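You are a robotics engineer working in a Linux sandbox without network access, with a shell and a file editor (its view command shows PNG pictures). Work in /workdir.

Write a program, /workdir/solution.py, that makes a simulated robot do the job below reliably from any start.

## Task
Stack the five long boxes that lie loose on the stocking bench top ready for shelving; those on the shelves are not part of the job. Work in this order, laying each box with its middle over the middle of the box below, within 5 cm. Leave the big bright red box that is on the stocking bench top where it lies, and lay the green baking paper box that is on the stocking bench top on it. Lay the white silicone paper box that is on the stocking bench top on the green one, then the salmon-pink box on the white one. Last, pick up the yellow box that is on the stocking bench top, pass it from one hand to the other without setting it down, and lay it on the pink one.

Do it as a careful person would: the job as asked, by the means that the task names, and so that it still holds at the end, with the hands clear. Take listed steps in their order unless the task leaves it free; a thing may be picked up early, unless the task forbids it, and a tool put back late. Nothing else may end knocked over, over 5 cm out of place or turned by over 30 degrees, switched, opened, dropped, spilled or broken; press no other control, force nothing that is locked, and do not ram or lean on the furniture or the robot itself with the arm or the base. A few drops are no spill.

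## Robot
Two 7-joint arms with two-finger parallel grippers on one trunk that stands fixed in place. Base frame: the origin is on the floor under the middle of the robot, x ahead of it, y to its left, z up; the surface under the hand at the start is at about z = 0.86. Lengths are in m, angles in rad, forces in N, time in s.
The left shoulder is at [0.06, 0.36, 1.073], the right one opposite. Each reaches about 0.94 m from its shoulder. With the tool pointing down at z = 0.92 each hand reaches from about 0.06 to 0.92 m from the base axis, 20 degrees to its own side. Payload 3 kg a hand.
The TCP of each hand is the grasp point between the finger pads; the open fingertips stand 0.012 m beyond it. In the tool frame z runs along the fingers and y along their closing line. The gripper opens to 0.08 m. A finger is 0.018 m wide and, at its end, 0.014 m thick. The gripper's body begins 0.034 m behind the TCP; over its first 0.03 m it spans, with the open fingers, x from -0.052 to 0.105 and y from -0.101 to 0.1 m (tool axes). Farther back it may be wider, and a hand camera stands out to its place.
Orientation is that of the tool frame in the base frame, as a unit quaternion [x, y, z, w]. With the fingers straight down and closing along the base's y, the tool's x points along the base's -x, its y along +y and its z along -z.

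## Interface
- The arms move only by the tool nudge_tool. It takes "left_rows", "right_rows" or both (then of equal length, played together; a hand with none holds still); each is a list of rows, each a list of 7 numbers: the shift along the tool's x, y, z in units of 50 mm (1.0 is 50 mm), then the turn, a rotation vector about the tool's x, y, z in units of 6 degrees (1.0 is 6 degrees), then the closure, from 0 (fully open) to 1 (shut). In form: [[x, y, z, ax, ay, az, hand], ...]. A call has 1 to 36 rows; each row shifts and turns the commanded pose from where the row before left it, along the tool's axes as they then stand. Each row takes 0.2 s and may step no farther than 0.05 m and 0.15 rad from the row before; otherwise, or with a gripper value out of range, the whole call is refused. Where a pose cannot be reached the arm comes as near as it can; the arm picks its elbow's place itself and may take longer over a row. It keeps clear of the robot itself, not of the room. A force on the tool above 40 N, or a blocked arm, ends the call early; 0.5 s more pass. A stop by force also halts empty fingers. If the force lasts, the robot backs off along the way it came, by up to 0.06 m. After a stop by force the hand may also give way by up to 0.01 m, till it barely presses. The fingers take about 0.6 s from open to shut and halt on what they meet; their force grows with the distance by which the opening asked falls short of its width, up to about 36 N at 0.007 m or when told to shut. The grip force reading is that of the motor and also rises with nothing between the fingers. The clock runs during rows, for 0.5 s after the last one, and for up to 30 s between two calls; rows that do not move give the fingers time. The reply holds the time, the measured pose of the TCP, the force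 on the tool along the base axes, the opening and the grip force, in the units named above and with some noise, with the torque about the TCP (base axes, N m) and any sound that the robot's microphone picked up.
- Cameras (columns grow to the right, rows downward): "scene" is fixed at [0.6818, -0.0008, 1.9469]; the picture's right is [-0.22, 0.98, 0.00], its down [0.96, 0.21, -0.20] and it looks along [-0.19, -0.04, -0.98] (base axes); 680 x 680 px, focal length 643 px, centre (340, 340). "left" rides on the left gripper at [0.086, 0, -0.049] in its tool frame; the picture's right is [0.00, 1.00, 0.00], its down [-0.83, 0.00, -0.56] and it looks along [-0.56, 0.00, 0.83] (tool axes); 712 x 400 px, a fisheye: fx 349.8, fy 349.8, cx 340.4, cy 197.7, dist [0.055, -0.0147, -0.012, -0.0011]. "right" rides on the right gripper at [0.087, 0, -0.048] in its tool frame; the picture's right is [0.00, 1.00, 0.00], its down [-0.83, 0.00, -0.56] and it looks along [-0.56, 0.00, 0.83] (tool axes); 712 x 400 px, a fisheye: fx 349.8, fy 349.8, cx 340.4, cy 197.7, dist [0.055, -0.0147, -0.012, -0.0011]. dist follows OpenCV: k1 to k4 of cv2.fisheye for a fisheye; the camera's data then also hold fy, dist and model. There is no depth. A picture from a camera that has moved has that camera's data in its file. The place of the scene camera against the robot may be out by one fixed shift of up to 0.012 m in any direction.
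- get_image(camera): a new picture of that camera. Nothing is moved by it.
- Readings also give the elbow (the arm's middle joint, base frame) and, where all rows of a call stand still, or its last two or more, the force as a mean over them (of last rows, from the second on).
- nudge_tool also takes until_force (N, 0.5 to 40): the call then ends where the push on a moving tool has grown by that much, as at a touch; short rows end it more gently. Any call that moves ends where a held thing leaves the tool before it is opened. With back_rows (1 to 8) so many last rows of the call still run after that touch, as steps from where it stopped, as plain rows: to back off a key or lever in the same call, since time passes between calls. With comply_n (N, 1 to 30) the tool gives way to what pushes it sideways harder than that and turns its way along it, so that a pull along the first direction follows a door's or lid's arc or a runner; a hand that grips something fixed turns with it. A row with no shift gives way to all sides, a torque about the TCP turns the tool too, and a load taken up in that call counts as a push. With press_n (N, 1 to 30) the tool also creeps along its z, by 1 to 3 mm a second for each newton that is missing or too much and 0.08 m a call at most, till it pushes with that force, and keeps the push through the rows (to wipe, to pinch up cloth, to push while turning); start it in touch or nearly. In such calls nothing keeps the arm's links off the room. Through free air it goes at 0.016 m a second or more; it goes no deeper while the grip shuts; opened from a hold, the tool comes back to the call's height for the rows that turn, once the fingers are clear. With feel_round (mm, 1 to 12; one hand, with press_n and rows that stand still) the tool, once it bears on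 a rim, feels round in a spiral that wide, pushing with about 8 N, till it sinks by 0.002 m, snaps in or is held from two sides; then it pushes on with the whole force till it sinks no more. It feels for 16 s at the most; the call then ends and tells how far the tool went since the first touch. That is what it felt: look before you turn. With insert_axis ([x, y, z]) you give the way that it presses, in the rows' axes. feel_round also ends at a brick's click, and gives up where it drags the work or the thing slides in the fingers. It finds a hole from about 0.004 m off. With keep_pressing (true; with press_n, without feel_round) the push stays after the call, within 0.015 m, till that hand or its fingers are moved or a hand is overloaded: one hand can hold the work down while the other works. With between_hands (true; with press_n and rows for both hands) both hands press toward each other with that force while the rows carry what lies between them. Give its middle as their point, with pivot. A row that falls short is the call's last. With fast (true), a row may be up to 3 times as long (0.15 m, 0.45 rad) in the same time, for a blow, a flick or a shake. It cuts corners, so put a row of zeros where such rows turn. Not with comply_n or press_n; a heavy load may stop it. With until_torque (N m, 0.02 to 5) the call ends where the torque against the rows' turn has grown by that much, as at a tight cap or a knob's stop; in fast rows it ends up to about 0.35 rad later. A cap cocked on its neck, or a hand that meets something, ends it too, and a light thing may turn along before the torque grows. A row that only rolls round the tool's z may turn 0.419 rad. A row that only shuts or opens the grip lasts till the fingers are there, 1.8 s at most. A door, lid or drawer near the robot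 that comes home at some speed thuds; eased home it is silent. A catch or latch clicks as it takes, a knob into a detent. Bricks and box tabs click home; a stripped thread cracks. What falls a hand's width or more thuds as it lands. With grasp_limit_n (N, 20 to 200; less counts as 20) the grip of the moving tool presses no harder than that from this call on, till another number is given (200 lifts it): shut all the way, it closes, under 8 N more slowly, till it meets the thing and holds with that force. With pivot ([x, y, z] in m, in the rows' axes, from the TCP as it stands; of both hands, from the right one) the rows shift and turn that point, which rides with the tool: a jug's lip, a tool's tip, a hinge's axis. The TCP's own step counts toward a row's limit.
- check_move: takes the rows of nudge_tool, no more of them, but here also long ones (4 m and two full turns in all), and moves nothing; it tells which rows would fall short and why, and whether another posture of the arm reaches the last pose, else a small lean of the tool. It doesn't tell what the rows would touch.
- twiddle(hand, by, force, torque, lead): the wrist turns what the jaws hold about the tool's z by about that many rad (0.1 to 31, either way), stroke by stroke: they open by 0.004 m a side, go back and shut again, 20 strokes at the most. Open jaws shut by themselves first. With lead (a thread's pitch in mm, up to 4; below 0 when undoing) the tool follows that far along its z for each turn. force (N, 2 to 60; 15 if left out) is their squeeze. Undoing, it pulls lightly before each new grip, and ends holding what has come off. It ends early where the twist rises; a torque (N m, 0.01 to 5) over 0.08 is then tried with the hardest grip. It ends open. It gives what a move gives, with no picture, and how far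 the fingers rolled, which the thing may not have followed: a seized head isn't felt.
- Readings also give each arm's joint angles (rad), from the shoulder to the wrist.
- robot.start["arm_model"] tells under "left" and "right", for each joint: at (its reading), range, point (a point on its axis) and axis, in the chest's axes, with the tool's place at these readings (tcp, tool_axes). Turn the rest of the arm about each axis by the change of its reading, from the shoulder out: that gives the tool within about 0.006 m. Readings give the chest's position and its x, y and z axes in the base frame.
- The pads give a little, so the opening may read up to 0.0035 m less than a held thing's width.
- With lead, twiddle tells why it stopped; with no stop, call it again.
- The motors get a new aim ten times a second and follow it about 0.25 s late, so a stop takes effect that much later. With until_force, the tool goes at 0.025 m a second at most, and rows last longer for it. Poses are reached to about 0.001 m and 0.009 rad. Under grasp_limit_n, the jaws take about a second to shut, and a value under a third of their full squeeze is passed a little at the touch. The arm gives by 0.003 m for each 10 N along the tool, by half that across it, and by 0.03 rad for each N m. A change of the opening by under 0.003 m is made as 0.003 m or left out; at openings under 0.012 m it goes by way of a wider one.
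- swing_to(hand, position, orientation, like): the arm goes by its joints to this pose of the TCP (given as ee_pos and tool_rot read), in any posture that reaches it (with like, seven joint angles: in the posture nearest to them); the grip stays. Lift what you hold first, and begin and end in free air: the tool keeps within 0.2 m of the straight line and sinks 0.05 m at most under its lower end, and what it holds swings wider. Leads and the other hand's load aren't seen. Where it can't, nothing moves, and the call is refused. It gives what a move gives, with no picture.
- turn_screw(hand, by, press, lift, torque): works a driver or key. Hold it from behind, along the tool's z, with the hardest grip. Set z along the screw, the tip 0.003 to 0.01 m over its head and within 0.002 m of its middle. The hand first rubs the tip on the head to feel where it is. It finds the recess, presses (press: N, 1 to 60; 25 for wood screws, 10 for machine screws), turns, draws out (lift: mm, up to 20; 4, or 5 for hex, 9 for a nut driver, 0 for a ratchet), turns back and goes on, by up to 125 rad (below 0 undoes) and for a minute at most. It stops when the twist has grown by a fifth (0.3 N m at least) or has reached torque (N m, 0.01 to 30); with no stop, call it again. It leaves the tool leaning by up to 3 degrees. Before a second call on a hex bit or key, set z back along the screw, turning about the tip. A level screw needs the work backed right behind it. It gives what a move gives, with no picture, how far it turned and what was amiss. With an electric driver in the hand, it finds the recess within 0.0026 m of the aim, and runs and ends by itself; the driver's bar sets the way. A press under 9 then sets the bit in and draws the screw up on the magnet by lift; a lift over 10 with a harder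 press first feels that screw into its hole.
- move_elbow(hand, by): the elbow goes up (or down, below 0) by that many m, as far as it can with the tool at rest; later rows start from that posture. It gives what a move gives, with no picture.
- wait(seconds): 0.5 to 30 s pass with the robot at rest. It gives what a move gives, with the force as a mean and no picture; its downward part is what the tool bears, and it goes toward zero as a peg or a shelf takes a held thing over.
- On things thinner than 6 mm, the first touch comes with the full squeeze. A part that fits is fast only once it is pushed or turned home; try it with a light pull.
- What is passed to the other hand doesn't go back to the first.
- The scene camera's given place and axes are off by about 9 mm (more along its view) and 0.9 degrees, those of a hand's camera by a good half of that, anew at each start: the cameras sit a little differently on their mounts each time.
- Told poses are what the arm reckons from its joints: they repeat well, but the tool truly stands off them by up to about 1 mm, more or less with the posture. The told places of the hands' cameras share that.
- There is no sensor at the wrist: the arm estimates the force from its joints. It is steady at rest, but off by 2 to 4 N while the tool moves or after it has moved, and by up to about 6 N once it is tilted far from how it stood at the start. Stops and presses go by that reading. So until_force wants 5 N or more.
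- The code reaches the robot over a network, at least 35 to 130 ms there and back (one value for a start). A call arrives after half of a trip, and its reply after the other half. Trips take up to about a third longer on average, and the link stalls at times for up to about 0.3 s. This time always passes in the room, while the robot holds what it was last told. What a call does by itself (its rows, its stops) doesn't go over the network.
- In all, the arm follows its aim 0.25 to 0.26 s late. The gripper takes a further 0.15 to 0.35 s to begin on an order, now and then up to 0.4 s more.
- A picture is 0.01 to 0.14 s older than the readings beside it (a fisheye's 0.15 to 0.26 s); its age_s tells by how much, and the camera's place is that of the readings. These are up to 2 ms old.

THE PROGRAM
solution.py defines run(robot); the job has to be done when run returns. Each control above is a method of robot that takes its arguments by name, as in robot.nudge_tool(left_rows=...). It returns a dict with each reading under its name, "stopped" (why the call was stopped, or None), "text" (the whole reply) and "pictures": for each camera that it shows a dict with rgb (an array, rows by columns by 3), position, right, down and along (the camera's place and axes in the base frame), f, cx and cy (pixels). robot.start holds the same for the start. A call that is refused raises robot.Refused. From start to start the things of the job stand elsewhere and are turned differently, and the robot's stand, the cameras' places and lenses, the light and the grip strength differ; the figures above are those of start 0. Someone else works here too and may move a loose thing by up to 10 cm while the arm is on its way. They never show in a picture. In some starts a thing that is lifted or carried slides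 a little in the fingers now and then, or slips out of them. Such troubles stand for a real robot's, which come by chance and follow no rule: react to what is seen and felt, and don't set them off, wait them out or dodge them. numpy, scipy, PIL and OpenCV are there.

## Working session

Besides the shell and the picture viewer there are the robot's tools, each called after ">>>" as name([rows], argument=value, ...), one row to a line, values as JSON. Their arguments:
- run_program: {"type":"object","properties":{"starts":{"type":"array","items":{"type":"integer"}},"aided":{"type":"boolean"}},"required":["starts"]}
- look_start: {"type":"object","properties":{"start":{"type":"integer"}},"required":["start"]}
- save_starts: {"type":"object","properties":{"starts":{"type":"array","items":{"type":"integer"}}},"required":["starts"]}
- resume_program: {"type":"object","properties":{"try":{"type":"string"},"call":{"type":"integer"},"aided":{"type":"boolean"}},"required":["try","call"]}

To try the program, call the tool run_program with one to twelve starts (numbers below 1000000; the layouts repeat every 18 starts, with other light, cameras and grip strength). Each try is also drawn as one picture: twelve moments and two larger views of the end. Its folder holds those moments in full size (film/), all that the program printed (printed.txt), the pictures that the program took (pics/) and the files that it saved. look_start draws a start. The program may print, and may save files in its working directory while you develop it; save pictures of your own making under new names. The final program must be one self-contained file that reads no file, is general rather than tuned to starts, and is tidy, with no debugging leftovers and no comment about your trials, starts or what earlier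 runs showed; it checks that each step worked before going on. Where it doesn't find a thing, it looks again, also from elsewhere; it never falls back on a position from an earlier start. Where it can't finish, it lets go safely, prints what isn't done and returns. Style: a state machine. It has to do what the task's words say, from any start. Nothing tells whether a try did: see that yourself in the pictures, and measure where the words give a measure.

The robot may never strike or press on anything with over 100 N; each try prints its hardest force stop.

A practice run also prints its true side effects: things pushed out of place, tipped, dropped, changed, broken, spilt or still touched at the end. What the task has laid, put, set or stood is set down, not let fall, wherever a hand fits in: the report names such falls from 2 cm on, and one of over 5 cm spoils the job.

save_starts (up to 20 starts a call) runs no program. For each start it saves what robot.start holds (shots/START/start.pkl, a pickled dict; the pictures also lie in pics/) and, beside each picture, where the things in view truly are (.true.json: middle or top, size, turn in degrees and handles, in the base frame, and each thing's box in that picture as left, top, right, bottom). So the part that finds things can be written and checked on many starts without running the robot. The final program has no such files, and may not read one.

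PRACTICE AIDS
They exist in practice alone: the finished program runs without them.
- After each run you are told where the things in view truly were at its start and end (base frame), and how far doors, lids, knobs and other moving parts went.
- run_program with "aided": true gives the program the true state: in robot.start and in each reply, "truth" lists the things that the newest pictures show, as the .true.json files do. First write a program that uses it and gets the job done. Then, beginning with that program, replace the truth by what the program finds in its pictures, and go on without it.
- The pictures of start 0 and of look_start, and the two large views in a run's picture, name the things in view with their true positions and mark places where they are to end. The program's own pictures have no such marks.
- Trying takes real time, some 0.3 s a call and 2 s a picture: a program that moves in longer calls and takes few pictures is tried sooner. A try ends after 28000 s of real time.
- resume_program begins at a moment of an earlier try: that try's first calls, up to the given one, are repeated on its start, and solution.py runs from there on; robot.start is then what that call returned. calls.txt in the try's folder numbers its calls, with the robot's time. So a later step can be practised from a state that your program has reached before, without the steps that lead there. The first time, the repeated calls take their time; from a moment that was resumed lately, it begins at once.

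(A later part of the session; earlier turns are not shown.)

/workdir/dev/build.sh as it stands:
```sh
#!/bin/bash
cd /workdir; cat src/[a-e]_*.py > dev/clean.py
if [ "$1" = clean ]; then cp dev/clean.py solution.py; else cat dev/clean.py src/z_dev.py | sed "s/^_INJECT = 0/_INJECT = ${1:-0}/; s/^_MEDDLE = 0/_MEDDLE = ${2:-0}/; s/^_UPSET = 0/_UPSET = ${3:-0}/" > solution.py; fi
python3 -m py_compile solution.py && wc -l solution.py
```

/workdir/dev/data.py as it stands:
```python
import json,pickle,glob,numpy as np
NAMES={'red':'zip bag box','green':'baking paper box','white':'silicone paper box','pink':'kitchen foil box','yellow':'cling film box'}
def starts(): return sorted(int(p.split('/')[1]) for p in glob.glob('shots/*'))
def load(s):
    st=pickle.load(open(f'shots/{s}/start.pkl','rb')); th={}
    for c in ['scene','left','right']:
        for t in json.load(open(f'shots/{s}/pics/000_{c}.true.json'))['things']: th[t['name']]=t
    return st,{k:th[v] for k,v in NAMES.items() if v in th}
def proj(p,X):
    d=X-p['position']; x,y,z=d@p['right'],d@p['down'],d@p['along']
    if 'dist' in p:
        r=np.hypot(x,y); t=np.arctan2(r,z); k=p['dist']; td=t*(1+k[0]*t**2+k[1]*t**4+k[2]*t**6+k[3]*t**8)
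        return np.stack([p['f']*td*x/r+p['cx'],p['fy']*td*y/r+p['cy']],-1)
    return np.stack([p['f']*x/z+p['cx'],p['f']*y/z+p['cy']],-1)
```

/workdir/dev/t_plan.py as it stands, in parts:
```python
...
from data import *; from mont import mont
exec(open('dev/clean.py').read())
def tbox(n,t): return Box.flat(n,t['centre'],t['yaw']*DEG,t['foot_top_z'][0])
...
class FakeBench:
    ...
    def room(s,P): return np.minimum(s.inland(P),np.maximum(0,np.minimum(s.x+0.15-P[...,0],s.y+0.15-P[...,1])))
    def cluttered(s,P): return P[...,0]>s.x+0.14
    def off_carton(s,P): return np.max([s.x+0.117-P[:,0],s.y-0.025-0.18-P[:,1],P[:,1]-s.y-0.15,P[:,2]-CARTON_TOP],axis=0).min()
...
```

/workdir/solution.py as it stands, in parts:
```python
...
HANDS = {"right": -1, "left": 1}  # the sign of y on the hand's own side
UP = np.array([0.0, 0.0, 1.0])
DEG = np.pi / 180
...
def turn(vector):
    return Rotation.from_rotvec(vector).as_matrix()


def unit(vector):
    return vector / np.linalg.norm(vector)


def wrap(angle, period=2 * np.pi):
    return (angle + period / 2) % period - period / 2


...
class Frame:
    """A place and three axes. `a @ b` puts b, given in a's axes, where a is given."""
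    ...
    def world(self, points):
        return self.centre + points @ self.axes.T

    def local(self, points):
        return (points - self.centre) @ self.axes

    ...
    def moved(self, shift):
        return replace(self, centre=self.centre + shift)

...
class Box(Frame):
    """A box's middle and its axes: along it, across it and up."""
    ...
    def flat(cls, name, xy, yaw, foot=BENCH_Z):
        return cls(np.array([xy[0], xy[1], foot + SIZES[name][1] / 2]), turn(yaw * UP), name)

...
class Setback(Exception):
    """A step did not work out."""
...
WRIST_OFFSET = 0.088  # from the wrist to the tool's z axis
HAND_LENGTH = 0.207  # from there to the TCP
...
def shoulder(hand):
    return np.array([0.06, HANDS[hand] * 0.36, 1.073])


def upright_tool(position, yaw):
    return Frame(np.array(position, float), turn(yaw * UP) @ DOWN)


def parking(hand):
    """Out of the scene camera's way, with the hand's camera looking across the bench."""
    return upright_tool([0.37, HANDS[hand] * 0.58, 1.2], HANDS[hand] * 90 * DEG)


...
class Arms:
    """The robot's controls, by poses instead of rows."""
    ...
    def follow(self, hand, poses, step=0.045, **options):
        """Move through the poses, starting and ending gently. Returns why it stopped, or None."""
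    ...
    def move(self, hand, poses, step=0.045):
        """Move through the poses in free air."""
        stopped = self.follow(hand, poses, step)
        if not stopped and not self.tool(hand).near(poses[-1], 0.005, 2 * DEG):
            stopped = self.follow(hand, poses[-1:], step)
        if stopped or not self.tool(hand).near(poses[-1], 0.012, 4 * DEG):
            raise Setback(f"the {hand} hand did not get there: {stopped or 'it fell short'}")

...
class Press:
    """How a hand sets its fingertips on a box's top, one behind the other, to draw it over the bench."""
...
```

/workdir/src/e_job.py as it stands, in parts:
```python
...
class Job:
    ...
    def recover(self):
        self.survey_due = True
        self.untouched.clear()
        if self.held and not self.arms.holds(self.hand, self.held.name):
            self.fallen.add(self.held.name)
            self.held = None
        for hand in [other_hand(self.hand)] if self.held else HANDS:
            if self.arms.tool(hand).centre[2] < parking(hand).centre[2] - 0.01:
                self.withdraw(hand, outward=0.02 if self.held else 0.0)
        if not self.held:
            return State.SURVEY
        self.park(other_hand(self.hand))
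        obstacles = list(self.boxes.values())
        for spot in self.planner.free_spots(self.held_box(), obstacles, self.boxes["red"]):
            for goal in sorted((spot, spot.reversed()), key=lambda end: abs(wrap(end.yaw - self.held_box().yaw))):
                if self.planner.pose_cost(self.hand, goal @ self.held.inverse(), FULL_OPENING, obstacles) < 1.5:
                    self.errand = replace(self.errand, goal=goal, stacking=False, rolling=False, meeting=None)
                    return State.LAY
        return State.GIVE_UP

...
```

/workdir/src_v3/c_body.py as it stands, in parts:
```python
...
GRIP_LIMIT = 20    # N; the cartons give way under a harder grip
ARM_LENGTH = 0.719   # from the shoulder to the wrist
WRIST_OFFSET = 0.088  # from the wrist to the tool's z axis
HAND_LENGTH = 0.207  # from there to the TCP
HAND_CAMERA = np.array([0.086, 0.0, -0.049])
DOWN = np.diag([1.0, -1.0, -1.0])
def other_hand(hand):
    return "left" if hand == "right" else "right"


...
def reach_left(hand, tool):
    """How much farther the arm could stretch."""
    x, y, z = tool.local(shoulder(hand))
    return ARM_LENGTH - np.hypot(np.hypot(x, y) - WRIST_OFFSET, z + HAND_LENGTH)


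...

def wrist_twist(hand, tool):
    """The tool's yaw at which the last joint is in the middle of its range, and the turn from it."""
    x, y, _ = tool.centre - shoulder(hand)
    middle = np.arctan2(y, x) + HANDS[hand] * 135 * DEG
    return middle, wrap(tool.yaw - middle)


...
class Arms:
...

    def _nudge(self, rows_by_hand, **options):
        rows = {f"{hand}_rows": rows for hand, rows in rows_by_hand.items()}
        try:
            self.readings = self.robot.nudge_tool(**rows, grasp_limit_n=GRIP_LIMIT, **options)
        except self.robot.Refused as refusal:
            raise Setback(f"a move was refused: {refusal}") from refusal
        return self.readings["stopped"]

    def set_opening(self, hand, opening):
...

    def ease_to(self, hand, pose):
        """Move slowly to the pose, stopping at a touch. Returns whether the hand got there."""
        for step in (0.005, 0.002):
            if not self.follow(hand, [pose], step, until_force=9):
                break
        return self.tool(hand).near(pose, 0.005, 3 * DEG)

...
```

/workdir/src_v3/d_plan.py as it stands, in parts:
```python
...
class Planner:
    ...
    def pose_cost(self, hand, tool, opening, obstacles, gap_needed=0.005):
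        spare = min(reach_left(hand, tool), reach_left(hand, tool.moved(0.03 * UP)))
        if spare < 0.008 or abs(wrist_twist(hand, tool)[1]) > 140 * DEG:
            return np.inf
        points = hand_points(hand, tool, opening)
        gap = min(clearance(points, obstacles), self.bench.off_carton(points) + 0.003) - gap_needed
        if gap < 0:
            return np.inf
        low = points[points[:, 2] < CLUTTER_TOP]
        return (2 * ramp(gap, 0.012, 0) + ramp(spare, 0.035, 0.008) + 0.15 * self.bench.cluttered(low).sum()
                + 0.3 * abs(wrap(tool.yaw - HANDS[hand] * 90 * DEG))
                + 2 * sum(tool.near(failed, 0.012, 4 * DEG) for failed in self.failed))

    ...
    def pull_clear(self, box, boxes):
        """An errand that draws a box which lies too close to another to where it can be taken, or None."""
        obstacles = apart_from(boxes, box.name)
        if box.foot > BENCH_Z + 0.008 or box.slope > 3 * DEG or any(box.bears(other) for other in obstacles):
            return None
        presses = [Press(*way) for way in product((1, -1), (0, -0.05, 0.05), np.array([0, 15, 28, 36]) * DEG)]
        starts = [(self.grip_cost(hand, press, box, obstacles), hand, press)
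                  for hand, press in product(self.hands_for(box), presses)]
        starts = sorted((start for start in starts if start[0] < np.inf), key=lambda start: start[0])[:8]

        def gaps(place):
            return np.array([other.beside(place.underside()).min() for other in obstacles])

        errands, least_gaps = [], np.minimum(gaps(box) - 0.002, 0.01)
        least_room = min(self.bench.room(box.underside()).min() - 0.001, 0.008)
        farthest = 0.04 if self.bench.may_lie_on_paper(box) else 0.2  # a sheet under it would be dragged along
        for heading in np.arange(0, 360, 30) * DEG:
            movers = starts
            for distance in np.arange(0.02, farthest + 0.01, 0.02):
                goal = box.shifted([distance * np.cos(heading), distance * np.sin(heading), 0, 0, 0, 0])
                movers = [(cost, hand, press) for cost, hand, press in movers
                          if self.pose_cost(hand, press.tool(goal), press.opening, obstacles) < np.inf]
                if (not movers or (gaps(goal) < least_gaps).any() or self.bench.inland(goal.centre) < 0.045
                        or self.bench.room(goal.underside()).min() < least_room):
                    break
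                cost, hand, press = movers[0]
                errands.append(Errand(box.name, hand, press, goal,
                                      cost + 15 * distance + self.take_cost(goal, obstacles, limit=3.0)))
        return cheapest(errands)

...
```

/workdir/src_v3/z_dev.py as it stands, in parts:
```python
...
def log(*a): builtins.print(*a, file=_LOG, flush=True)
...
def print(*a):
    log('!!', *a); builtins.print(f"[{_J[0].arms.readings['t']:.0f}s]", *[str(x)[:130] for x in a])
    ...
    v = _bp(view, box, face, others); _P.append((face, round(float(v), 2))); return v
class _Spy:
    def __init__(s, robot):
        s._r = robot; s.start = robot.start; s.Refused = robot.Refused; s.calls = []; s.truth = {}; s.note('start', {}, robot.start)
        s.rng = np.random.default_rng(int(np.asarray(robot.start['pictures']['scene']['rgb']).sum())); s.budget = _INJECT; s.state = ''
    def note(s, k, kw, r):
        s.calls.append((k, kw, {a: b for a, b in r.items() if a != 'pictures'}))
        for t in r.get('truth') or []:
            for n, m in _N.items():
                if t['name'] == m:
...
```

```bash
cd /workdir && cat > dev/probe_flip.py <<'E'

def bend(hand, tool):
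    wrist = tool.world(WRIST_OFFSET * unit(tool.local(shoulder(hand)) * [1, 1, 0]) - [0, 0, HAND_LENGTH]) - shoulder(hand)
    span = np.linalg.norm(wrist); out = unit(wrist*[1,1,0])
    inner = np.arccos(np.clip((0.3928**2 + span**2 - 0.3266**2) / (2 * 0.3928 * span), -1, 1))
    fore = np.arcsin(wrist[2]/span) - inner - 12.1*DEG
    return (fore - np.arctan2(tool.axes[2,2], tool.axes[:,2] @ out))/DEG, span
def run(robot):
    arms = Arms(robot); hand='left'
    home=list(arms.readings[hand+'_joint angles'])
    def q(): return np.round(arms.readings[hand+'_joint angles'],2).tolist()
    for y,yaw in ((0.30,87),(0.30,105),(0.18,90),(0.18,75)):
      for tilt in (15,21,28,36):
        box=Box.flat('yellow',(0.478,y),yaw*DEG)
        tool=Press(1,0,tilt*DEG).tool(box).moved(0.005*UP); shift=0.06*box.axes[:,1]
        top=upright_tool(tool.centre+0.22*UP,tool.yaw)
        out=[]
        try:
            arms.move(hand,[top]); arms.move(hand,[tool.moved(0.22*UP),tool],0.03); out.append(q()[3:6])
            arms.move(hand,[tool.moved(shift)],0.01); out.append(q()[3:6])
            arms.move(hand,[tool.moved(shift+0.05*UP)],0.02)
            arms.move(hand,[top.moved(shift)]); out.append(q()[3:6])
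        except Setback as e:
            out.append('STUCK '+str(q()))
        if 'STUCK' in str(out) or abs(q()[4])>1.5 or q()[5]<0:
            for _ in range(4):
                t=arms.tool(hand)
                if t.centre[2]<1.26: arms.follow(hand,[t.moved((1.3-t.centre[2])*UP)],0.03)
            out.append(('lifted',np.round(arms.tool(hand).centre,2).tolist(),q()))
            p=parking(hand)
            try:
                arms.readings=robot.swing_to(hand=hand,position=p.centre.tolist(),orientation=Rotation.from_matrix(p.axes).as_quat().tolist(),like=home)
                arms.aims[hand]=arms.tool(hand); out.append(('swung',q()))
            except robot.Refused as r: out.append(str(r)[:200]); print(out); return
        print(y,yaw,tilt,'bend %.0f/%.2f %.0f/%.2f'%(*bend(hand,tool),*bend(hand,tool.moved(shift))),str(out).replace(' ',''))
E
cat src/[a-e]_*.py dev/probe_flip.py > solution.py
```

```text
(no output)
```

>>> resume_program(try="050_start670021", call=157)

```text
start 670021: the program ran to its end; ended at 455 s after 80 calls; force stops 0; side effects: none; picture: runs/063_start670021/film.png
truly, at the start (base frame, m): baking paper box middle [0.397, -0.354, 0.889], turned -89.0 degrees; zip bag box middle [0.543, -0.29, 0.891], turned -90.0 degrees; silicone paper box middle [0.645, -0.387, 0.885], turned 101.0 degrees; kitchen foil box middle [0.655, 0.08, 0.888], turned -90.0 degrees; cling film box middle [0.444, 0.012, 0.885], turned -178.0 degrees; front carton flap middle [0.794, 0.055, 1.007], turned to 128.0 degrees (shut 0.0, open 150.0); right carton flap middle [0.905, -0.119, 1.01], turned to 112.0 degrees (shut 0.0, open 150.0); handle bag roll middle [0.879, 0.057, 0.935], turned -90.0 degrees; handle bag roll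 middle [0.852, 0.057, 0.89], turned -90.0 degrees; open carton middle [0.905, 0.055, 0.916], turned -90.0 degrees; handle bag roll middle [0.931, 0.055, 0.935], turned -90.0 degrees; delivery note middle [0.61, 0.27, 0.86], turned -94.0 degrees; rubber stamp middle [0.73, 0.265, 0.899], turned -82.0 degrees; left carton flap middle [0.905, 0.226, 1.011], turned to 108.0 degrees (shut 0.0, open 150.0); back carton flap middle [1.0, 0.055, 1.016], turned to 102.0 degrees (shut 0.0, open 150.0)
truly, at the end (base frame, m): baking paper box middle [0.542, -0.29, 0.951], turned -89.0 degrees; zip bag box middle [0.543, -0.29, 0.891], turned -90.0 degrees; silicone paper box middle [0.541, -0.294, 1.004], turned 90.0 degrees; kitchen foil box middle [0.541, -0.296, 1.057], turned -89.0 degrees; cling film box middle [0.478, -0.299, 0.885], turned -87.0 degrees; ink pad middle [0.42, 0.4, 0.868], turned -90.0 degrees; delivery note middle [0.61, 0.27, 0.86], turned -94.0 degrees; rubber stamp middle [0.73, 0.265, 0.899], turned -82.0 degrees; front carton flap middle [0.794, 0.055, 1.007], turned to 128.0 degrees (shut 0.0, open 150.0); sponge middle [0.42, 0.55, 0.876]
truly, parts that move: front carton flap turns from 0 (shut) to 150 (open) degrees: 128 at the start, 128 to 128 on the way, 128 at the end; right carton flap turns from 0 (shut) to 150 (open) degrees: 112 at the start, 112 to 112 on the way, 112 at the end; left carton flap turns from 0 (shut) to 150 (open) degrees: 108 at the start, 108 to 108 on the way, 108 at the end; back carton flap turns from 0 (shut) to 150 (open) degrees: 102 at the start, 102 to 102 on the way, 102 at the end; clear key slides from 0 (shut) to 4 (open) mm: -0 at the start, -0 to -0 on the way, -0 at the end; print key slides from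 0 (shut) to 4 (open) mm: -0 at the start, -0 to -0 on the way, -0 at the end; kitchen scale tare button slides from 0 (shut) to 2 (open) mm: -0 at the start, -0 to -0 on the way, -0 at the end; top bench drawer slides from 0 (shut) to 400 (open) mm: 0 at the start, 0 to 0 on the way, 0 at the end
0.3 87 15 bend 15/0.29 15/0.23 [[2.79,-0.13,0.26],[2.98,-0.15,0.26],[2.45,-0.05,1.3]]
0.3 87 21 bend 6/0.27 6/0.21 [[2.85,-0.23,0.1],[3.03,-0.32,0.11],[2.45,-0.08,1.3]]
0.3 87 28 bend -6/0.25 -6/0.19 [[2.9,-0.44,-0.1],[3.03,-0.89,-0.09],[2.45,-0.28,1.35]]
0.3 87 36 bend -21/0.23 -22/0.17 [[2.64,-2.23,0.06],[2.89,-2.07,0.24],[2.44,-0.41,1.4]]
0.3 105 15 bend 17/0.30 17/0.24 [[2.74,-0.66,0.38],[2.88,-0.83,0.45],[2.42,-0.37,1.37]]
0.3 105 21 bend 8/0.28 10/0.22 [[2.76,-0.94,0.3],[2.9,-1.08,0.39],[2.42,-0.39,1.38]]
0.3 105 28 bend -2/0.26 -0/0.21 [[2.76,-1.32,0.24],[2.91,-1.4,0.36],[2.42,-0.41,1.4]]
0.3 105 36 bend -15/0.24 -13/0.19 [[2.74,-1.77,0.28],[2.91,-1.75,0.4],[2.42,-0.41,1.4]]
0.18 90 15 bend 18/0.33 17/0.28 [[2.65,-0.51,0.35],[2.79,-0.77,0.41],[2.34,-0.36,1.34]]
0.18 90 21 bend 9/0.31 9/0.26 [[2.68,-0.79,0.26],[2.81,-1.02,0.35],[2.34,-0.38,1.35]]
0.18 90 28 bend -1/0.29 -1/0.24 [[2.67,-1.24,0.2],[2.81,-1.37,0.31],[2.33,-0.41,1.37]]
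0.18 90 36 bend -14/0.27 -13/0.22 [[2.63,-1.73,0.22],[2.81,-1.73,0.37],[2.34,-0.42,1.37]]
0.18 75 15 bend 16/0.32 15/0.27 [[2.65,-0.61,0.35],[2.8,-0.88,0.42],[2.34,-0.46,1.38]]
0.18 75 21 bend 7/0.30 6/0.25 [[2.69,-0.77,0.2],[2.83,-1.1,0.3],[2.34,-0.46,1.39]]
0.18 75 28 bend -5/0.28 -6/0.22 [[2.68,-1.19,0.04],[2.82,-1.49,0.19],[2.34,-0.47,1.4]]
0.18 75 36 bend -19/0.26 -21/0.21 [[2.54,-2.12,0.03],[2.8,-1.98,0.28],[2.35,-0.49,1.41]]
```

```bash
cd /workdir && cat > dev/edit11.py <<'E'
import re
def sub(path, old, new):
    s=open(path).read(); assert s.count(old)==1,(path,old,s.count(old)); open(path,'w').write(s.replace(old,new))
B='src/c_body.py'; P='src/d_plan.py'; J='src/e_job.py'
sub(B,'''WRIST_OFFSET = 0.088  # from the wrist to the tool's z axis
''','''UPPER_ARM, FOREARM = 0.3266, 0.3928
FOREARM_CRANK = 12 * DEG  # between the forearm's axis and the line from the elbow to the wrist
WRIST_OFFSET = 0.088  # from the wrist to the tool's z axis
''')
sub(B,'''ARM_LENGTH = 0.719   # from the shoulder to the wrist
''','')
sub(B,'''    return ARM_LENGTH - np.hypot(''','''    return UPPER_ARM + FOREARM - np.hypot(''')
sub(B,'''def wrist_twist(hand, tool):
''','''def wrist_place(hand, tool):
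    return tool.world(WRIST_OFFSET * unit(tool.local(shoulder(hand)) * [1, 1, 0]) - [0, 0, HAND_LENGTH])


def wrist_bend(hand, tool):
    """How far the hand is bent down from the forearm. Below zero, the wrist may turn inside out."""
    reach = wrist_place(hand, tool) - shoulder(hand)
    span, pointing = np.linalg.norm(reach), tool.axes[:, 2]
    inner = np.arccos(min(1.0, (FOREARM ** 2 + span ** 2 - UPPER_ARM ** 2) / (2 * FOREARM * span)))
    forearm = np.arcsin(reach[2] / span) - inner - FOREARM_CRANK
    return forearm - np.arctan2(pointing[2], pointing @ unit(reach * [1, 1, 0]))


def wrist_twist(hand, tool):
''')
sub(B,'''    wrist = tool.world(WRIST_OFFSET * unit(tool.local(shoulder(hand)) * [1, 1, 0]) - [0, 0, HAND_LENGTH])
    back =''','''    wrist = wrist_place(hand, tool)
    back =''')
sub(B,'''    def _nudge(self, rows_by_hand, **options):
        rows = {f"{hand}_rows": rows for hand, rows in rows_by_hand.items()}
        try:
            self.readings = self.robot.nudge_tool(**rows, grasp_limit_n=GRIP_LIMIT, **options)
        except self.robot.Refused as refusal:
            raise Setback(f"a move was refused: {refusal}") from refusal
        return self.readings["stopped"]
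''','''    def _command(self, control, **arguments):
        try:
            self.readings = control(**arguments)
        except self.robot.Refused as refusal:
            raise Setback(f"a move was refused: {refusal}") from refusal
        return self.readings["stopped"]

    def _nudge(self, rows_by_hand, **options):
        rows = {f"{hand}_rows": rows for hand, rows in rows_by_hand.items()}
        return self._command(self.robot.nudge_tool, **rows, grasp_limit_n=GRIP_LIMIT, **options)
''')
sub(B,'''    def ease_to(self, hand, pose):
''','''    def is_inside_out(self, hand):
        """Whether the wrist is bent backwards up to its stop. Rows do not bring it back from there."""
        return self.readings[f"{hand}_joint angles"][5] < self.models[hand]["range"][5][0] + 0.1

    def unfold(self, hand):
        """Raise the arm as a whole into free air, and swing it by its joints to its parking place."""
        pivot, home = shoulder(hand), parking(hand)
        tool = self.tool(hand).moved(-pivot)
        low, high = np.arcsin(np.array([tool.centre[2], SWING_HEIGHT - pivot[2]]) / np.linalg.norm(tool.centre))
        axis = unit(np.cross(tool.centre, UP))
        self.move(hand, [Frame(pivot, turn(rise * axis)) @ tool for rise in np.linspace(0, max(0, high - low), 8)], 0.03)
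        stopped = self._command(self.robot.swing_to, hand=hand, position=home.centre.tolist(),
                                orientation=Rotation.from_matrix(home.axes).as_quat().tolist(),
                                like=list(self.robot.start[f"{hand}_joint angles"]))
        self.aims[hand] = self.tool(hand)
        if stopped:
            raise Setback(f"the {hand} arm did not swing home: {stopped}")

    def ease_to(self, hand, pose):
''')
sub(B,'''HAND_CAMERA =''','''SWING_HEIGHT = 1.27  # of the TCP, from which the hand can swing round over the stack
HAND_CAMERA =''')
sub(P,'''                + 0.3 * abs(wrap(tool.yaw - HANDS[hand] * 90 * DEG))
''','''                + 0.3 * abs(wrap(tool.yaw - HANDS[hand] * 90 * DEG)) + 12 * max(0.0, 8 * DEG - wrist_bend(hand, tool))
''')
sub(P,'np.array([0, 15, 28, 36]) * DEG','np.array([0, 15, 21, 28, 36]) * DEG')
sub(J,'''        for hand in [other_hand(self.hand)] if self.held else HANDS:
            if self.arms.tool(hand).centre[2] <''','''        for hand in [other_hand(self.hand)] if self.held else HANDS:
            if self.arms.is_inside_out(hand):
                self.arms.unfold(hand)
            elif self.arms.tool(hand).centre[2] <''')
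E
python3 dev/edit11.py && cat > dev/probe_unfold.py <<'E'

def run(robot):
    arms = Arms(robot); hand='right'
    cmd=arms._command
    def spy(c,**k):
        s=cmd(c,**k); r=arms.readings
        print(r['t'], r['right_ee_pos'], r['right_joint angles'], s); return s
    arms._command=spy
    print(arms.is_inside_out(hand))
    robot.start['right_joint angles']=arms.models[hand]['at']
    arms.unfold(hand)
E
cat src/[a-e]_*.py dev/probe_unfold.py > solution.py
```

```text
(no output)
```

>>> resume_program(try="050_start670021", call=165)

```text
start 670021: the program ran to its end; ended at 291 s after 2 calls; force stops 0; side effects: none; picture: runs/064_start670021/film.png
truly, at the start (base frame, m): baking paper box middle [0.397, -0.354, 0.889], turned -89.0 degrees; zip bag box middle [0.543, -0.29, 0.891], turned -90.0 degrees; silicone paper box middle [0.645, -0.387, 0.885], turned 101.0 degrees; kitchen foil box middle [0.655, 0.08, 0.888], turned -90.0 degrees; cling film box middle [0.444, 0.012, 0.885], turned -178.0 degrees; front carton flap middle [0.794, 0.055, 1.007], turned to 128.0 degrees (shut 0.0, open 150.0); right carton flap middle [0.905, -0.119, 1.01], turned to 112.0 degrees (shut 0.0, open 150.0); handle bag roll middle [0.879, 0.057, 0.935], turned -90.0 degrees; handle bag roll middle [0.852, 0.057, 0.89], turned -90.0 degrees; open carton middle [0.905, 0.055, 0.916], turned -90.0 degrees; handle bag roll middle [0.931, 0.055, 0.935], turned -90.0 degrees; delivery note middle [0.61, 0.27, 0.86], turned -94.0 degrees; rubber stamp middle [0.73, 0.265, 0.899], turned -82.0 degrees; left carton flap middle [0.905, 0.226, 1.011], turned to 108.0 degrees (shut 0.0, open 150.0); back carton flap middle [1.0, 0.055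, 1.016], turned to 102.0 degrees (shut 0.0, open 150.0)
truly, at the end (base frame, m): baking paper box middle [0.542, -0.29, 0.951], turned -89.0 degrees; zip bag box middle [0.543, -0.29, 0.891], turned -90.0 degrees; silicone paper box middle [0.541, -0.294, 1.004], turned 90.0 degrees; kitchen foil box middle [0.541, -0.296, 1.057], turned -89.0 degrees; cling film box middle [0.418, -0.263, 0.885], turned -87.0 degrees; sponge middle [0.42, 0.55, 0.876]; ink pad middle [0.42, 0.4, 0.868], turned -90.0 degrees; kitchen scale middle [0.655, 0.605, 0.869], turned 0.0 degrees
truly, parts that move: front carton flap turns from 0 (shut) to 150 (open) degrees: 128 at the start, 128 to 128 on the way, 128 at the end; right carton flap turns from 0 (shut) to 150 (open) degrees: 112 at the start, 112 to 112 on the way, 112 at the end; left carton flap turns from 0 (shut) to 150 (open) degrees: 108 at the start, 108 to 108 on the way, 108 at the end; back carton flap turns from 0 (shut) to 150 (open) degrees: 102 at the start, 102 to 102 on the way, 102 at the end
True
285.6 [0.3573, -0.2718, 1.2697] [0.422, -0.953, 0.089, 2.461, 2.749, -0.576, -2.445] None
291.0 [0.3691, -0.5803, 1.2] [0.661, -1.016, -0.801, 2.234, -0.667, 1.712, -1.515] None
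```

```bash
cd /workdir && cat dev/t_fall.py; echo ------; cat dev/t_reg2.py | head -40; echo -----; cat dev/base.py | head -40
```

```text
"""Let the yellow box fall at places along its way from the pass to the stack, and see what the planner needs."""
import os,sys,collections; sys.path.insert(0,'dev')
exec(open('dev/t_plan.py').read().split("if __name__")[0])
def sb(b): return f'({b.centre[0]:.3f},{b.centre[1]:.3f},{b.yaw/DEG:.0f})'
tot=collections.Counter()
for s in ([int(a) for a in sys.argv[1:]] or range(18)):
    st,th=load(s); boxes={n:tbox(n,t) for n,t in th.items()}; fb=FakeBench(boxes['pink'].centre[:2]); pl=Planner(fb)
    while True:
        e=pl.next_errand(boxes)
        if e.meeting: break
        boxes[e.name]=e.goal
    taker=pl.taker=other_hand(e.hand); tool=taker_grip(e.grip).tool(e.meeting); held=tool.inverse()@e.meeting
    obs=apart_from(boxes,'yellow'); side=pl.side_step(taker,held,e.meeting,e.goal,obs)
    way=pl.route(taker,tool,side,obs,held)+pl.route(taker,side,(e.goal@held.inverse()).moved(LAY_HEIGHT*UP),obs,held)
    P=np.array([(t@held).centre for t in way]); d=np.r_[0,np.cumsum(np.linalg.norm(np.diff(P,axis=0),axis=1))]
    out=''; red=boxes['red']
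    for m in np.arange(0.025,d[-1],0.05):
        b=way[np.searchsorted(d,m)]@held; f=Box.flat('yellow',b.centre,b.yaw)
        if red.beside(f.centre)<-0.003: out+='^'; continue
        hit=red.beside(f.underside()).min()<0
        if hit:
            a,c,_=red.local(f.centre); f=Box.flat('yellow',red.world(np.array([a,np.sign(c)*0.09,0])),red.yaw)
        if fb.inland(f.centre)<0.01: out+='!'; tot['off']+=1; continue
        B=dict(boxes,yellow=f); p2=Planner(fb); p2.taker=taker; seq=''; det=sb(f)
        for i in range(8):
            x=p2.next_errand(B)
            if not x: seq+='S'; break
            if x.name=='yellow' and x.hand!=taker: seq+='G'
            elif isinstance(x.grip,Press): seq+='p'
            elif x.name!='yellow' and not x.stacking: seq+='U'
            elif x.name=='yellow' and not x.stacking: seq+='a'
            det+=f" | {x.name[0]}{x.hand[0]}{'P' if isinstance(x.grip,Press) else 'S' if x.stacking else 'A'}({x.goal.centre[0]:.2f},{x.goal.centre[1]:.2f},{x.goal.yaw/DEG:.0f})c{x.cost:.1f}"
            B[x.name]=x.goal
            if len(stack_of(B))==5: break
        else: seq+='L'
        k=next((c for c in 'SLGUpa' if c in seq),'.'); tot[k]+=1; out+=k
        if k in os.environ.get('SHOW',''): print('   ',k,det)
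    sb_=side@held
    print(s,taker[0],f"red({red.centre[0]:.2f},{red.centre[1]:.2f},{red.yaw/DEG:.0f}) inland {fb.inland(red.centre):.2f} side dx {sb_.centre[0]-red.centre[0]:.2f} len {d[-1]:.2f}",out,flush=True)
print(tot)
------
import pickle,numpy as np
A,B=(pickle.load(open(f'dev/reg_{x}.pkl','rb')) for x in('old','new'))
for kind in('anywhere','close','again','held'):
  for name in('white','yellow'):
    ks=[k for k in A if k[0]==kind and k[3]==name]; out=[]
    for R in (A,B):
        e=np.array([R[k] for k in ks if R[k]]); out.append(f"found {len(e)}/{len(ks)} p50 {np.median(e,0)} bad {np.sum((e[:,0]>15)|(e[:,1]>10)|(e[:,3]>3))}")
    print(kind,name,' | '.join(out))
    for k in ks:
        bad=lambda e: bool(e) and (e[0]>15 or e[1]>10 or e[3]>3)
        if (bad(B[k]) and not bad(A[k])) or (kind!='again' and A[k] and not B[k]): print('   ',k,A[k] and np.array(A[k]),B[k] and np.array(B[k]))
-----
import numpy as np, pickle
from scipy.spatial.transform import Rotation as Rot

def pose(r, h):
    return np.array(r[h+'_ee_pos']), Rot.from_quat(r[h+'_tool_rot']).as_matrix()
def down(yaw, tilt=0.0):
    x=np.array([np.cos(yaw),np.sin(yaw),0]); z=np.array([0,0,-1.0])
    return np.column_stack([x,np.cross(z,x),z])@Rot.from_rotvec([0,tilt,0]).as_matrix()
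def rows(p0,R0,p1,R1,g,step=0.04,turn=0.13,n=None):
    w=Rot.from_matrix(R0.T@R1).as_rotvec()
    n=n or max(1,int(np.ceil(max(np.linalg.norm(p1-p0)/step,np.linalg.norm(w)/turn))))
    out=[];R=R0
    for i in range(n):
        out.append([float(v) for v in [*(R.T@(p1-p0)/n/0.05),*(w/n/np.radians(6)),g]])
        R=R@Rot.from_rotvec(w/n).as_matrix()
    return out
class Bot:
    def __init__(s,robot):
        s.robot=robot; s.r=robot.start; s.g={'left':0.,'right':0.}; s.truth={}; s.note(s.r)
    def note(s,r):
        if 'left_ee_pos' in r: s.r=r
        t=r.get('truth')
        if t:
            for x in (t if isinstance(t,list) else t.get('things',[])): s.truth[x['name']]=x
        return r
    def move(s,h,p,R,step=0.04,**kw):
        p0,R0=pose(s.r,h)
        rr=rows(p0,R0,np.array(p,float),R,s.g[h],step)
        for i in range(0,len(rr),36):
            r=s.note(s.robot.nudge_tool(**{h+'_rows':rr[i:i+36]},**kw))
        p1,R1=pose(r,h)
        print('move',h,np.round(p,3),'err',np.round((p1-p)*1000,1),round(np.degrees(Rot.from_matrix(R1.T@R).magnitude()),2),r['stopped'],'F',r[h+'_contact_force'],'T',r[h+'_ft_torque'],'w',r[h+'_gripper_width'],r[h+'_grasp_force'],'q',r[h+'_joint angles'],'t',r['t'])
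        return r
    def grip(s,h,g,**kw):
        s.g[h]=g
        r=s.note(s.robot.nudge_tool(**{h+'_rows':[[0,0,0,0,0,0,g]]*3},**kw))
        print('grip',h,g,r[h+'_ee_pos'],'w',r[h+'_gripper_width'],r[h+'_grasp_force'],'F',r[h+'_contact_force'],'t',r['t'])
        return r
    def weigh(s,h):
        r=s.note(s.robot.wait(seconds=1)); print('weigh',h,r[h+'_contact_force'],r[h+'_ft_torque'],r[h+'_gripper_width'],r[h+'_grasp_force']); return r
```

View /workdir/runs/064_start670021/film.png

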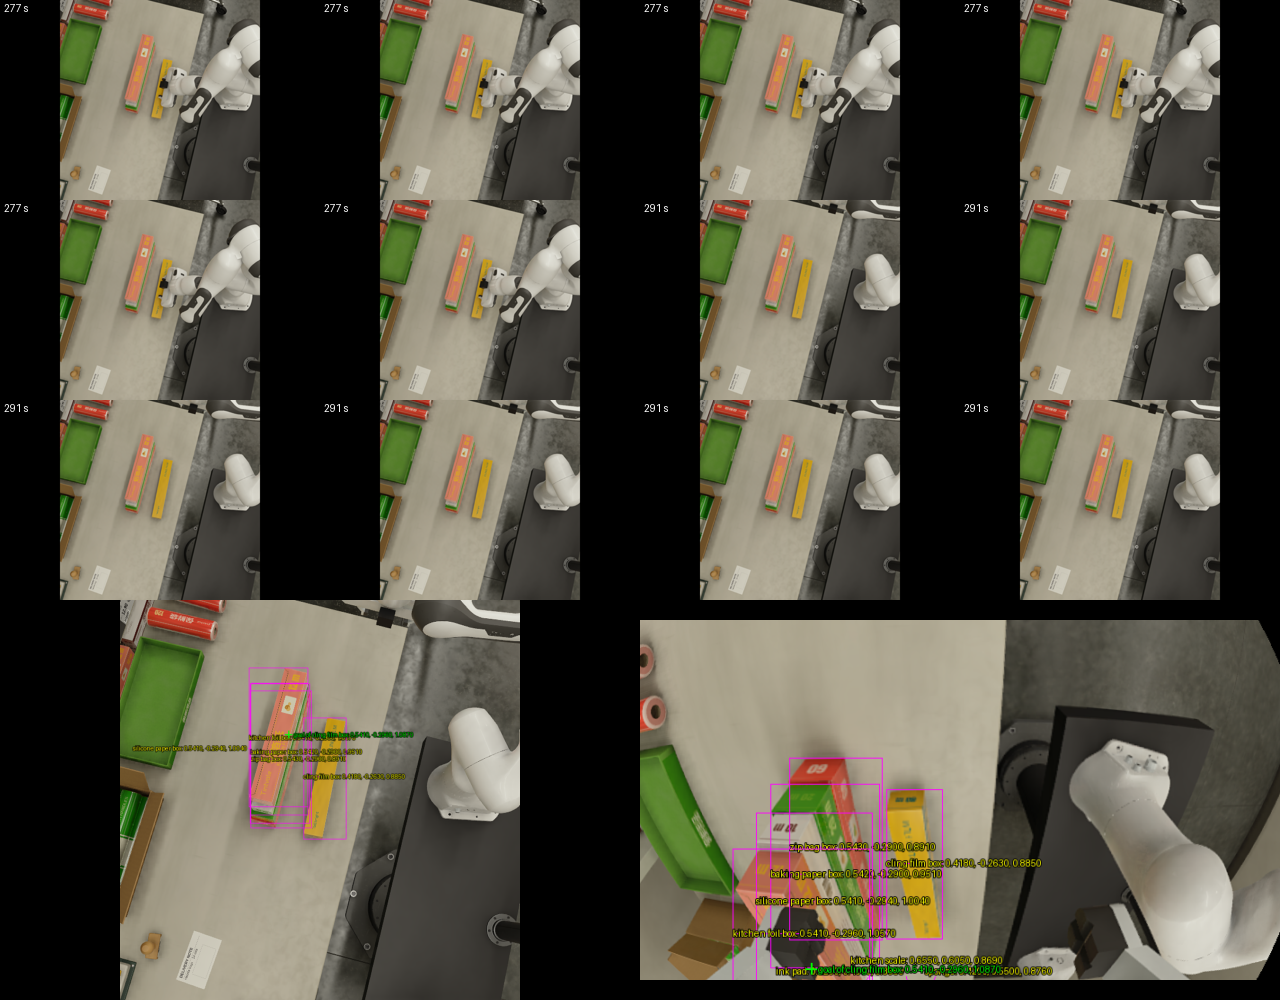

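```bash
cd /workdir && sed -i 's/^    def cluttered(s,P): return P\[...,0\]>s.x+0.14/&\n    def may_lie_on_paper(s,b): return False/' dev/t_plan.py && sed -i 's/Pool(8)/Pool(2)/' dev/t_beside.py && export OMP_NUM_THREADS=1; OLD=1 python3 dev/t_beside.py > /tmp/old.txt 2>&1; python3 dev/t_beside.py > /tmp/new.txt 2>&1; paste /tmp/old.txt /tmp/new.txt | tail -20 | cut -c1-200
```

```text
Still running in the background as job /tmp/bash_jobs.1000/a5d2986522bf (pid 14157).
```

```bash
cat /tmp/old.txt; cat /tmp/new.txt; ps aux | grep t_beside | head -5
```

```text
0 r [ 0.67 -0.25] !----... SSSSSSUU  98e05
1 r [ 0.57 -0.36] !!!!--.. UUUUUUUU  ac240
2 r [ 0.59 -0.2 ] !!!!--.. SGSGSGUU  5c3e6
3 r [ 0.68 -0.18] !!---... SSSSSSSS  5b4b3
4 r [ 0.67 -0.48] !!!!.-.. SSSSSSSS  c0a92
5 r [ 0.59 -0.29] !!!!--.. UUUUUUUU  e310c
6 r [ 0.64 -0.29] !!!!--.. GSGSSSUU  a3dc1
7 r [ 0.54 -0.29] !!!!--.. UUUUUUUU  83cb0
8 r [ 0.66 -0.1 ] ........ UUUUUUUU  98fb1
9 r [ 0.55 -0.31] !!!!--.S ULLLUUUU  2fc36
10 l [ 0.6  -0.13] ........ GGGGGGGG  10c4a
11 l [ 0.54 -0.09] ........ GGGGGGUU  b3c16
12 r [ 0.54 -0.29] !!!!--.. UUUUUUUU  a54ab
13 r [ 0.64 -0.14] -!--.-.. SSSSSSUU  a5378
14 r [ 0.7  -0.31] !!!!--.. SSSSSSSS  3624f
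15 r [ 0.66 -0.38] !!!!--.. GSGSSSUS  b9472
16 r [ 0.52 -0.14] !!!!--.. UUUUUUUU  9c6cb
17 r [ 0.59 -0.25] !!!!--.. UUUUUUUU  4a26f
Counter({'U': 72, '.': 57, '!': 52, 'S': 49, '-': 34, 'G': 21, 'L': 3})
agent    14392  0.0  0.0   4320  2592 ?        S    01:13   0:00 grep t_beside
```

```bash
paste /tmp/old.txt /tmp/new.txt | tail -20 | cut -c1-200
```

```text
0 r [ 0.67 -0.25] !----... SSSSSSUU  98e05	0 r [ 0.67 -0.25] !-...... SSUUUSUU  321eb
1 r [ 0.57 -0.36] !!!!--.. UUUUUUUU  ac240	1 r [ 0.57 -0.36] !!--.... UUUUUUUU  ac240
2 r [ 0.59 -0.2 ] !!!!--.. SGSGSGUU  5c3e6	2 r [ 0.59 -0.2 ] !!--.... SGUUUUUU  7331d
3 r [ 0.68 -0.18] !!---... SSSSSSSS  5b4b3	3 r [ 0.68 -0.18] !!...... SSSSSSSS  5b4b3
4 r [ 0.67 -0.48] !!!!.-.. SSSSSSSS  c0a92	4 r [ 0.67 -0.48] !!--.... SSSSSSSS  ef83b
5 r [ 0.59 -0.29] !!!!--.. UUUUUUUU  e310c	5 r [ 0.59 -0.29] !!--.... UUUUUUUU  2be8c
6 r [ 0.64 -0.29] !!!!--.. GSGSSSUU  a3dc1	6 r [ 0.64 -0.29] !!--.... GSGSGSUU  e702b
7 r [ 0.54 -0.29] !!!!--.. UUUUUUUU  83cb0	7 r [ 0.54 -0.29] !!--.... UUUUUUUU  83cb0
8 r [ 0.66 -0.1 ] ........ UUUUUUUU  98fb1	8 r [ 0.66 -0.1 ] ........ UUUUUUUU  1ab6f
9 r [ 0.55 -0.31] !!!!--.S ULLLUUUU  2fc36	9 r [ 0.55 -0.31] !!--...S ULUUUUUU  2c26a
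10 l [ 0.6  -0.13] ........ GGGGGGGG  10c4a	10 l [ 0.6  -0.13] ........ GGGGGGGG  10c4a
11 l [ 0.54 -0.09] ........ GGGGGGUU  b3c16	11 l [ 0.54 -0.09] ........ GGGUGUUU  b3c16
12 r [ 0.54 -0.29] !!!!--.. UUUUUUUU  a54ab	12 r [ 0.54 -0.29] !!--.... UUUUUUUU  a54ab
13 r [ 0.64 -0.14] -!--.-.. SSSSSSUU  a5378	13 r [ 0.64 -0.14] -!...... SSSSSSUU  197e6
14 r [ 0.7  -0.31] !!!!--.. SSSSSSSS  3624f	14 r [ 0.7  -0.31] !!-..... SSSSSSSS  184e2
15 r [ 0.66 -0.38] !!!!--.. GSGSSSUS  b9472	15 r [ 0.66 -0.38] !!--.... GSGSSSUS  398cb
16 r [ 0.52 -0.14] !!!!--.. UUUUUUUU  9c6cb	16 r [ 0.52 -0.14] !!--.... UUUUUUUU  9c6cb
17 r [ 0.59 -0.25] !!!!--.. UUUUUUUU  4a26f	17 r [ 0.59 -0.25] !!--.... UUUUUUUU  60c51
Counter({'U': 72, '.': 57, '!': 52, 'S': 49, '-': 34, 'G': 21, 'L': 3})	Counter({'.': 90, 'U': 83, 'S': 43, '!': 28, '-': 25, 'G': 18, 'L': 1})
```

```bash
cd /workdir && export OMP_NUM_THREADS=1; sed 's#dev/clean.py#dev/solution_v3.py#' dev/t_plan.py > dev/t_plan_old.py; python3 dev/t_plan_old.py | sed -E 's/ [0-9.]+s$//; s/c[0-9]+\.[0-9]//g' > /tmp/p_old.txt & python3 dev/t_plan.py | sed -E 's/ [0-9.]+s$//; s/c[0-9]+\.[0-9]//g' > /tmp/p_new.txt; wait; diff /tmp/p_old.txt /tmp/p_new.txt && echo same plans; (SHOW=SLG timeout 500 python3 dev/t_fall.py 0 1 2 3 4 5 6 7 8 > /tmp/f1.txt &  SHOW=SLG timeout 500 python3 dev/t_fall.py 9 10 11 12 13 14 15 16 17 > /tmp/f2.txt; wait); cat /tmp/f1.txt /tmp/f2.txt | cut -c1-220
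```

```text
1c1
< 0  wR>(0.82,-0.36,-90)[0.038,0.015,0.080,0,0] gR wR pL>(0.64,0.16,-105) pR yL@(0.53,0.00)
---
> 0  wR>(0.82,-0.36,-90)[0.03,0.015,0.080,0,0] gR wR pL>(0.64,0.16,-105) pR yL@(0.53,0.00)
0 r red(0.67,-0.25,78) inland 0.27 side dx -0.16 len 0.73 ...........ppp^
1 r red(0.57,-0.36,94) inland 0.21 side dx -0.14 len 0.99 ..........pp.....pp^
2 r red(0.59,-0.20,102) inland 0.24 side dx -0.16 len 1.10 .........pp........pp^
3 r red(0.68,-0.18,88) inland 0.28 side dx -0.16 len 0.72 ...........ppp
4 r red(0.67,-0.48,98) inland 0.26 side dx -0.16 len 1.05 ..................pp^
5 r red(0.59,-0.29,-90) inland 0.24 side dx -0.16 len 0.99 ................ppp^
6 r red(0.64,-0.29,-90) inland 0.24 side dx -0.16 len 0.80 .............pp^
7 r red(0.54,-0.29,-90) inland 0.24 side dx -0.16 len 0.80 .............pp^
8 r red(0.66,-0.10,-109) inland 0.26 side dx -0.15 len 0.72 ...........ppp
Counter({'.': 125, 'p': 26})
9 r red(0.55,-0.31,-94) inland 0.15 side dx 0.14 len 1.26 .........pppUUUUUUUUUUUU^
10 l red(0.60,-0.13,-91) inland 0.20 side dx -0.13 len 0.85 .......pppp...pp^
11 l red(0.54,-0.09,-90) inland 0.24 side dx -0.16 len 0.60 .........pp^
12 r red(0.54,-0.29,-90) inland 0.24 side dx -0.16 len 0.80 .............pp^
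13 r red(0.64,-0.14,-90) inland 0.24 side dx -0.16 len 0.65 ..........pp^
14 r red(0.70,-0.31,82) inland 0.25 side dx -0.16 len 1.04 .................ppp^
15 r red(0.66,-0.38,-86) inland 0.31 side dx -0.16 len 0.94 ...............ppp^
16 r red(0.52,-0.14,99) inland 0.22 side dx -0.14 len 0.97 .........ppp....ppp
17 r red(0.59,-0.25,105) inland 0.28 side dx -0.15 len 1.09 ..................ppp^
Counter({'.': 114, 'p': 30, 'U': 12})
```

```bash
cd /workdir && sed -i 's/^UPPER_ARM, FOREARM = 0.3266, 0.3928/UPPER_ARM, FOREARM = 0.326, 0.393/' src/c_body.py && python3 - <<'E'
s=open('/workdir/src/z_dev.py').read()
if 'UNFOLD' not in s:
    s=s.replace("class _Spy:","_uf = Arms.unfold\ndef _unfold(a, h):\n    log('!! UNFOLD', h, a.readings[h+'_joint angles']); _uf(a, h)\nArms.unfold = _unfold\nclass _Spy:")
    open('/workdir/src/z_dev.py','w').write(s)
E
dev/build.sh 3 0 0; python3 -c "print([n%18 for n in (2005,2023,2010,2028,1999,2017,2015,2033,2003,2014,2000,2007)])"
```

```text
2071 solution.py
[7, 7, 12, 12, 1, 1, 17, 17, 5, 16, 2, 9]
```

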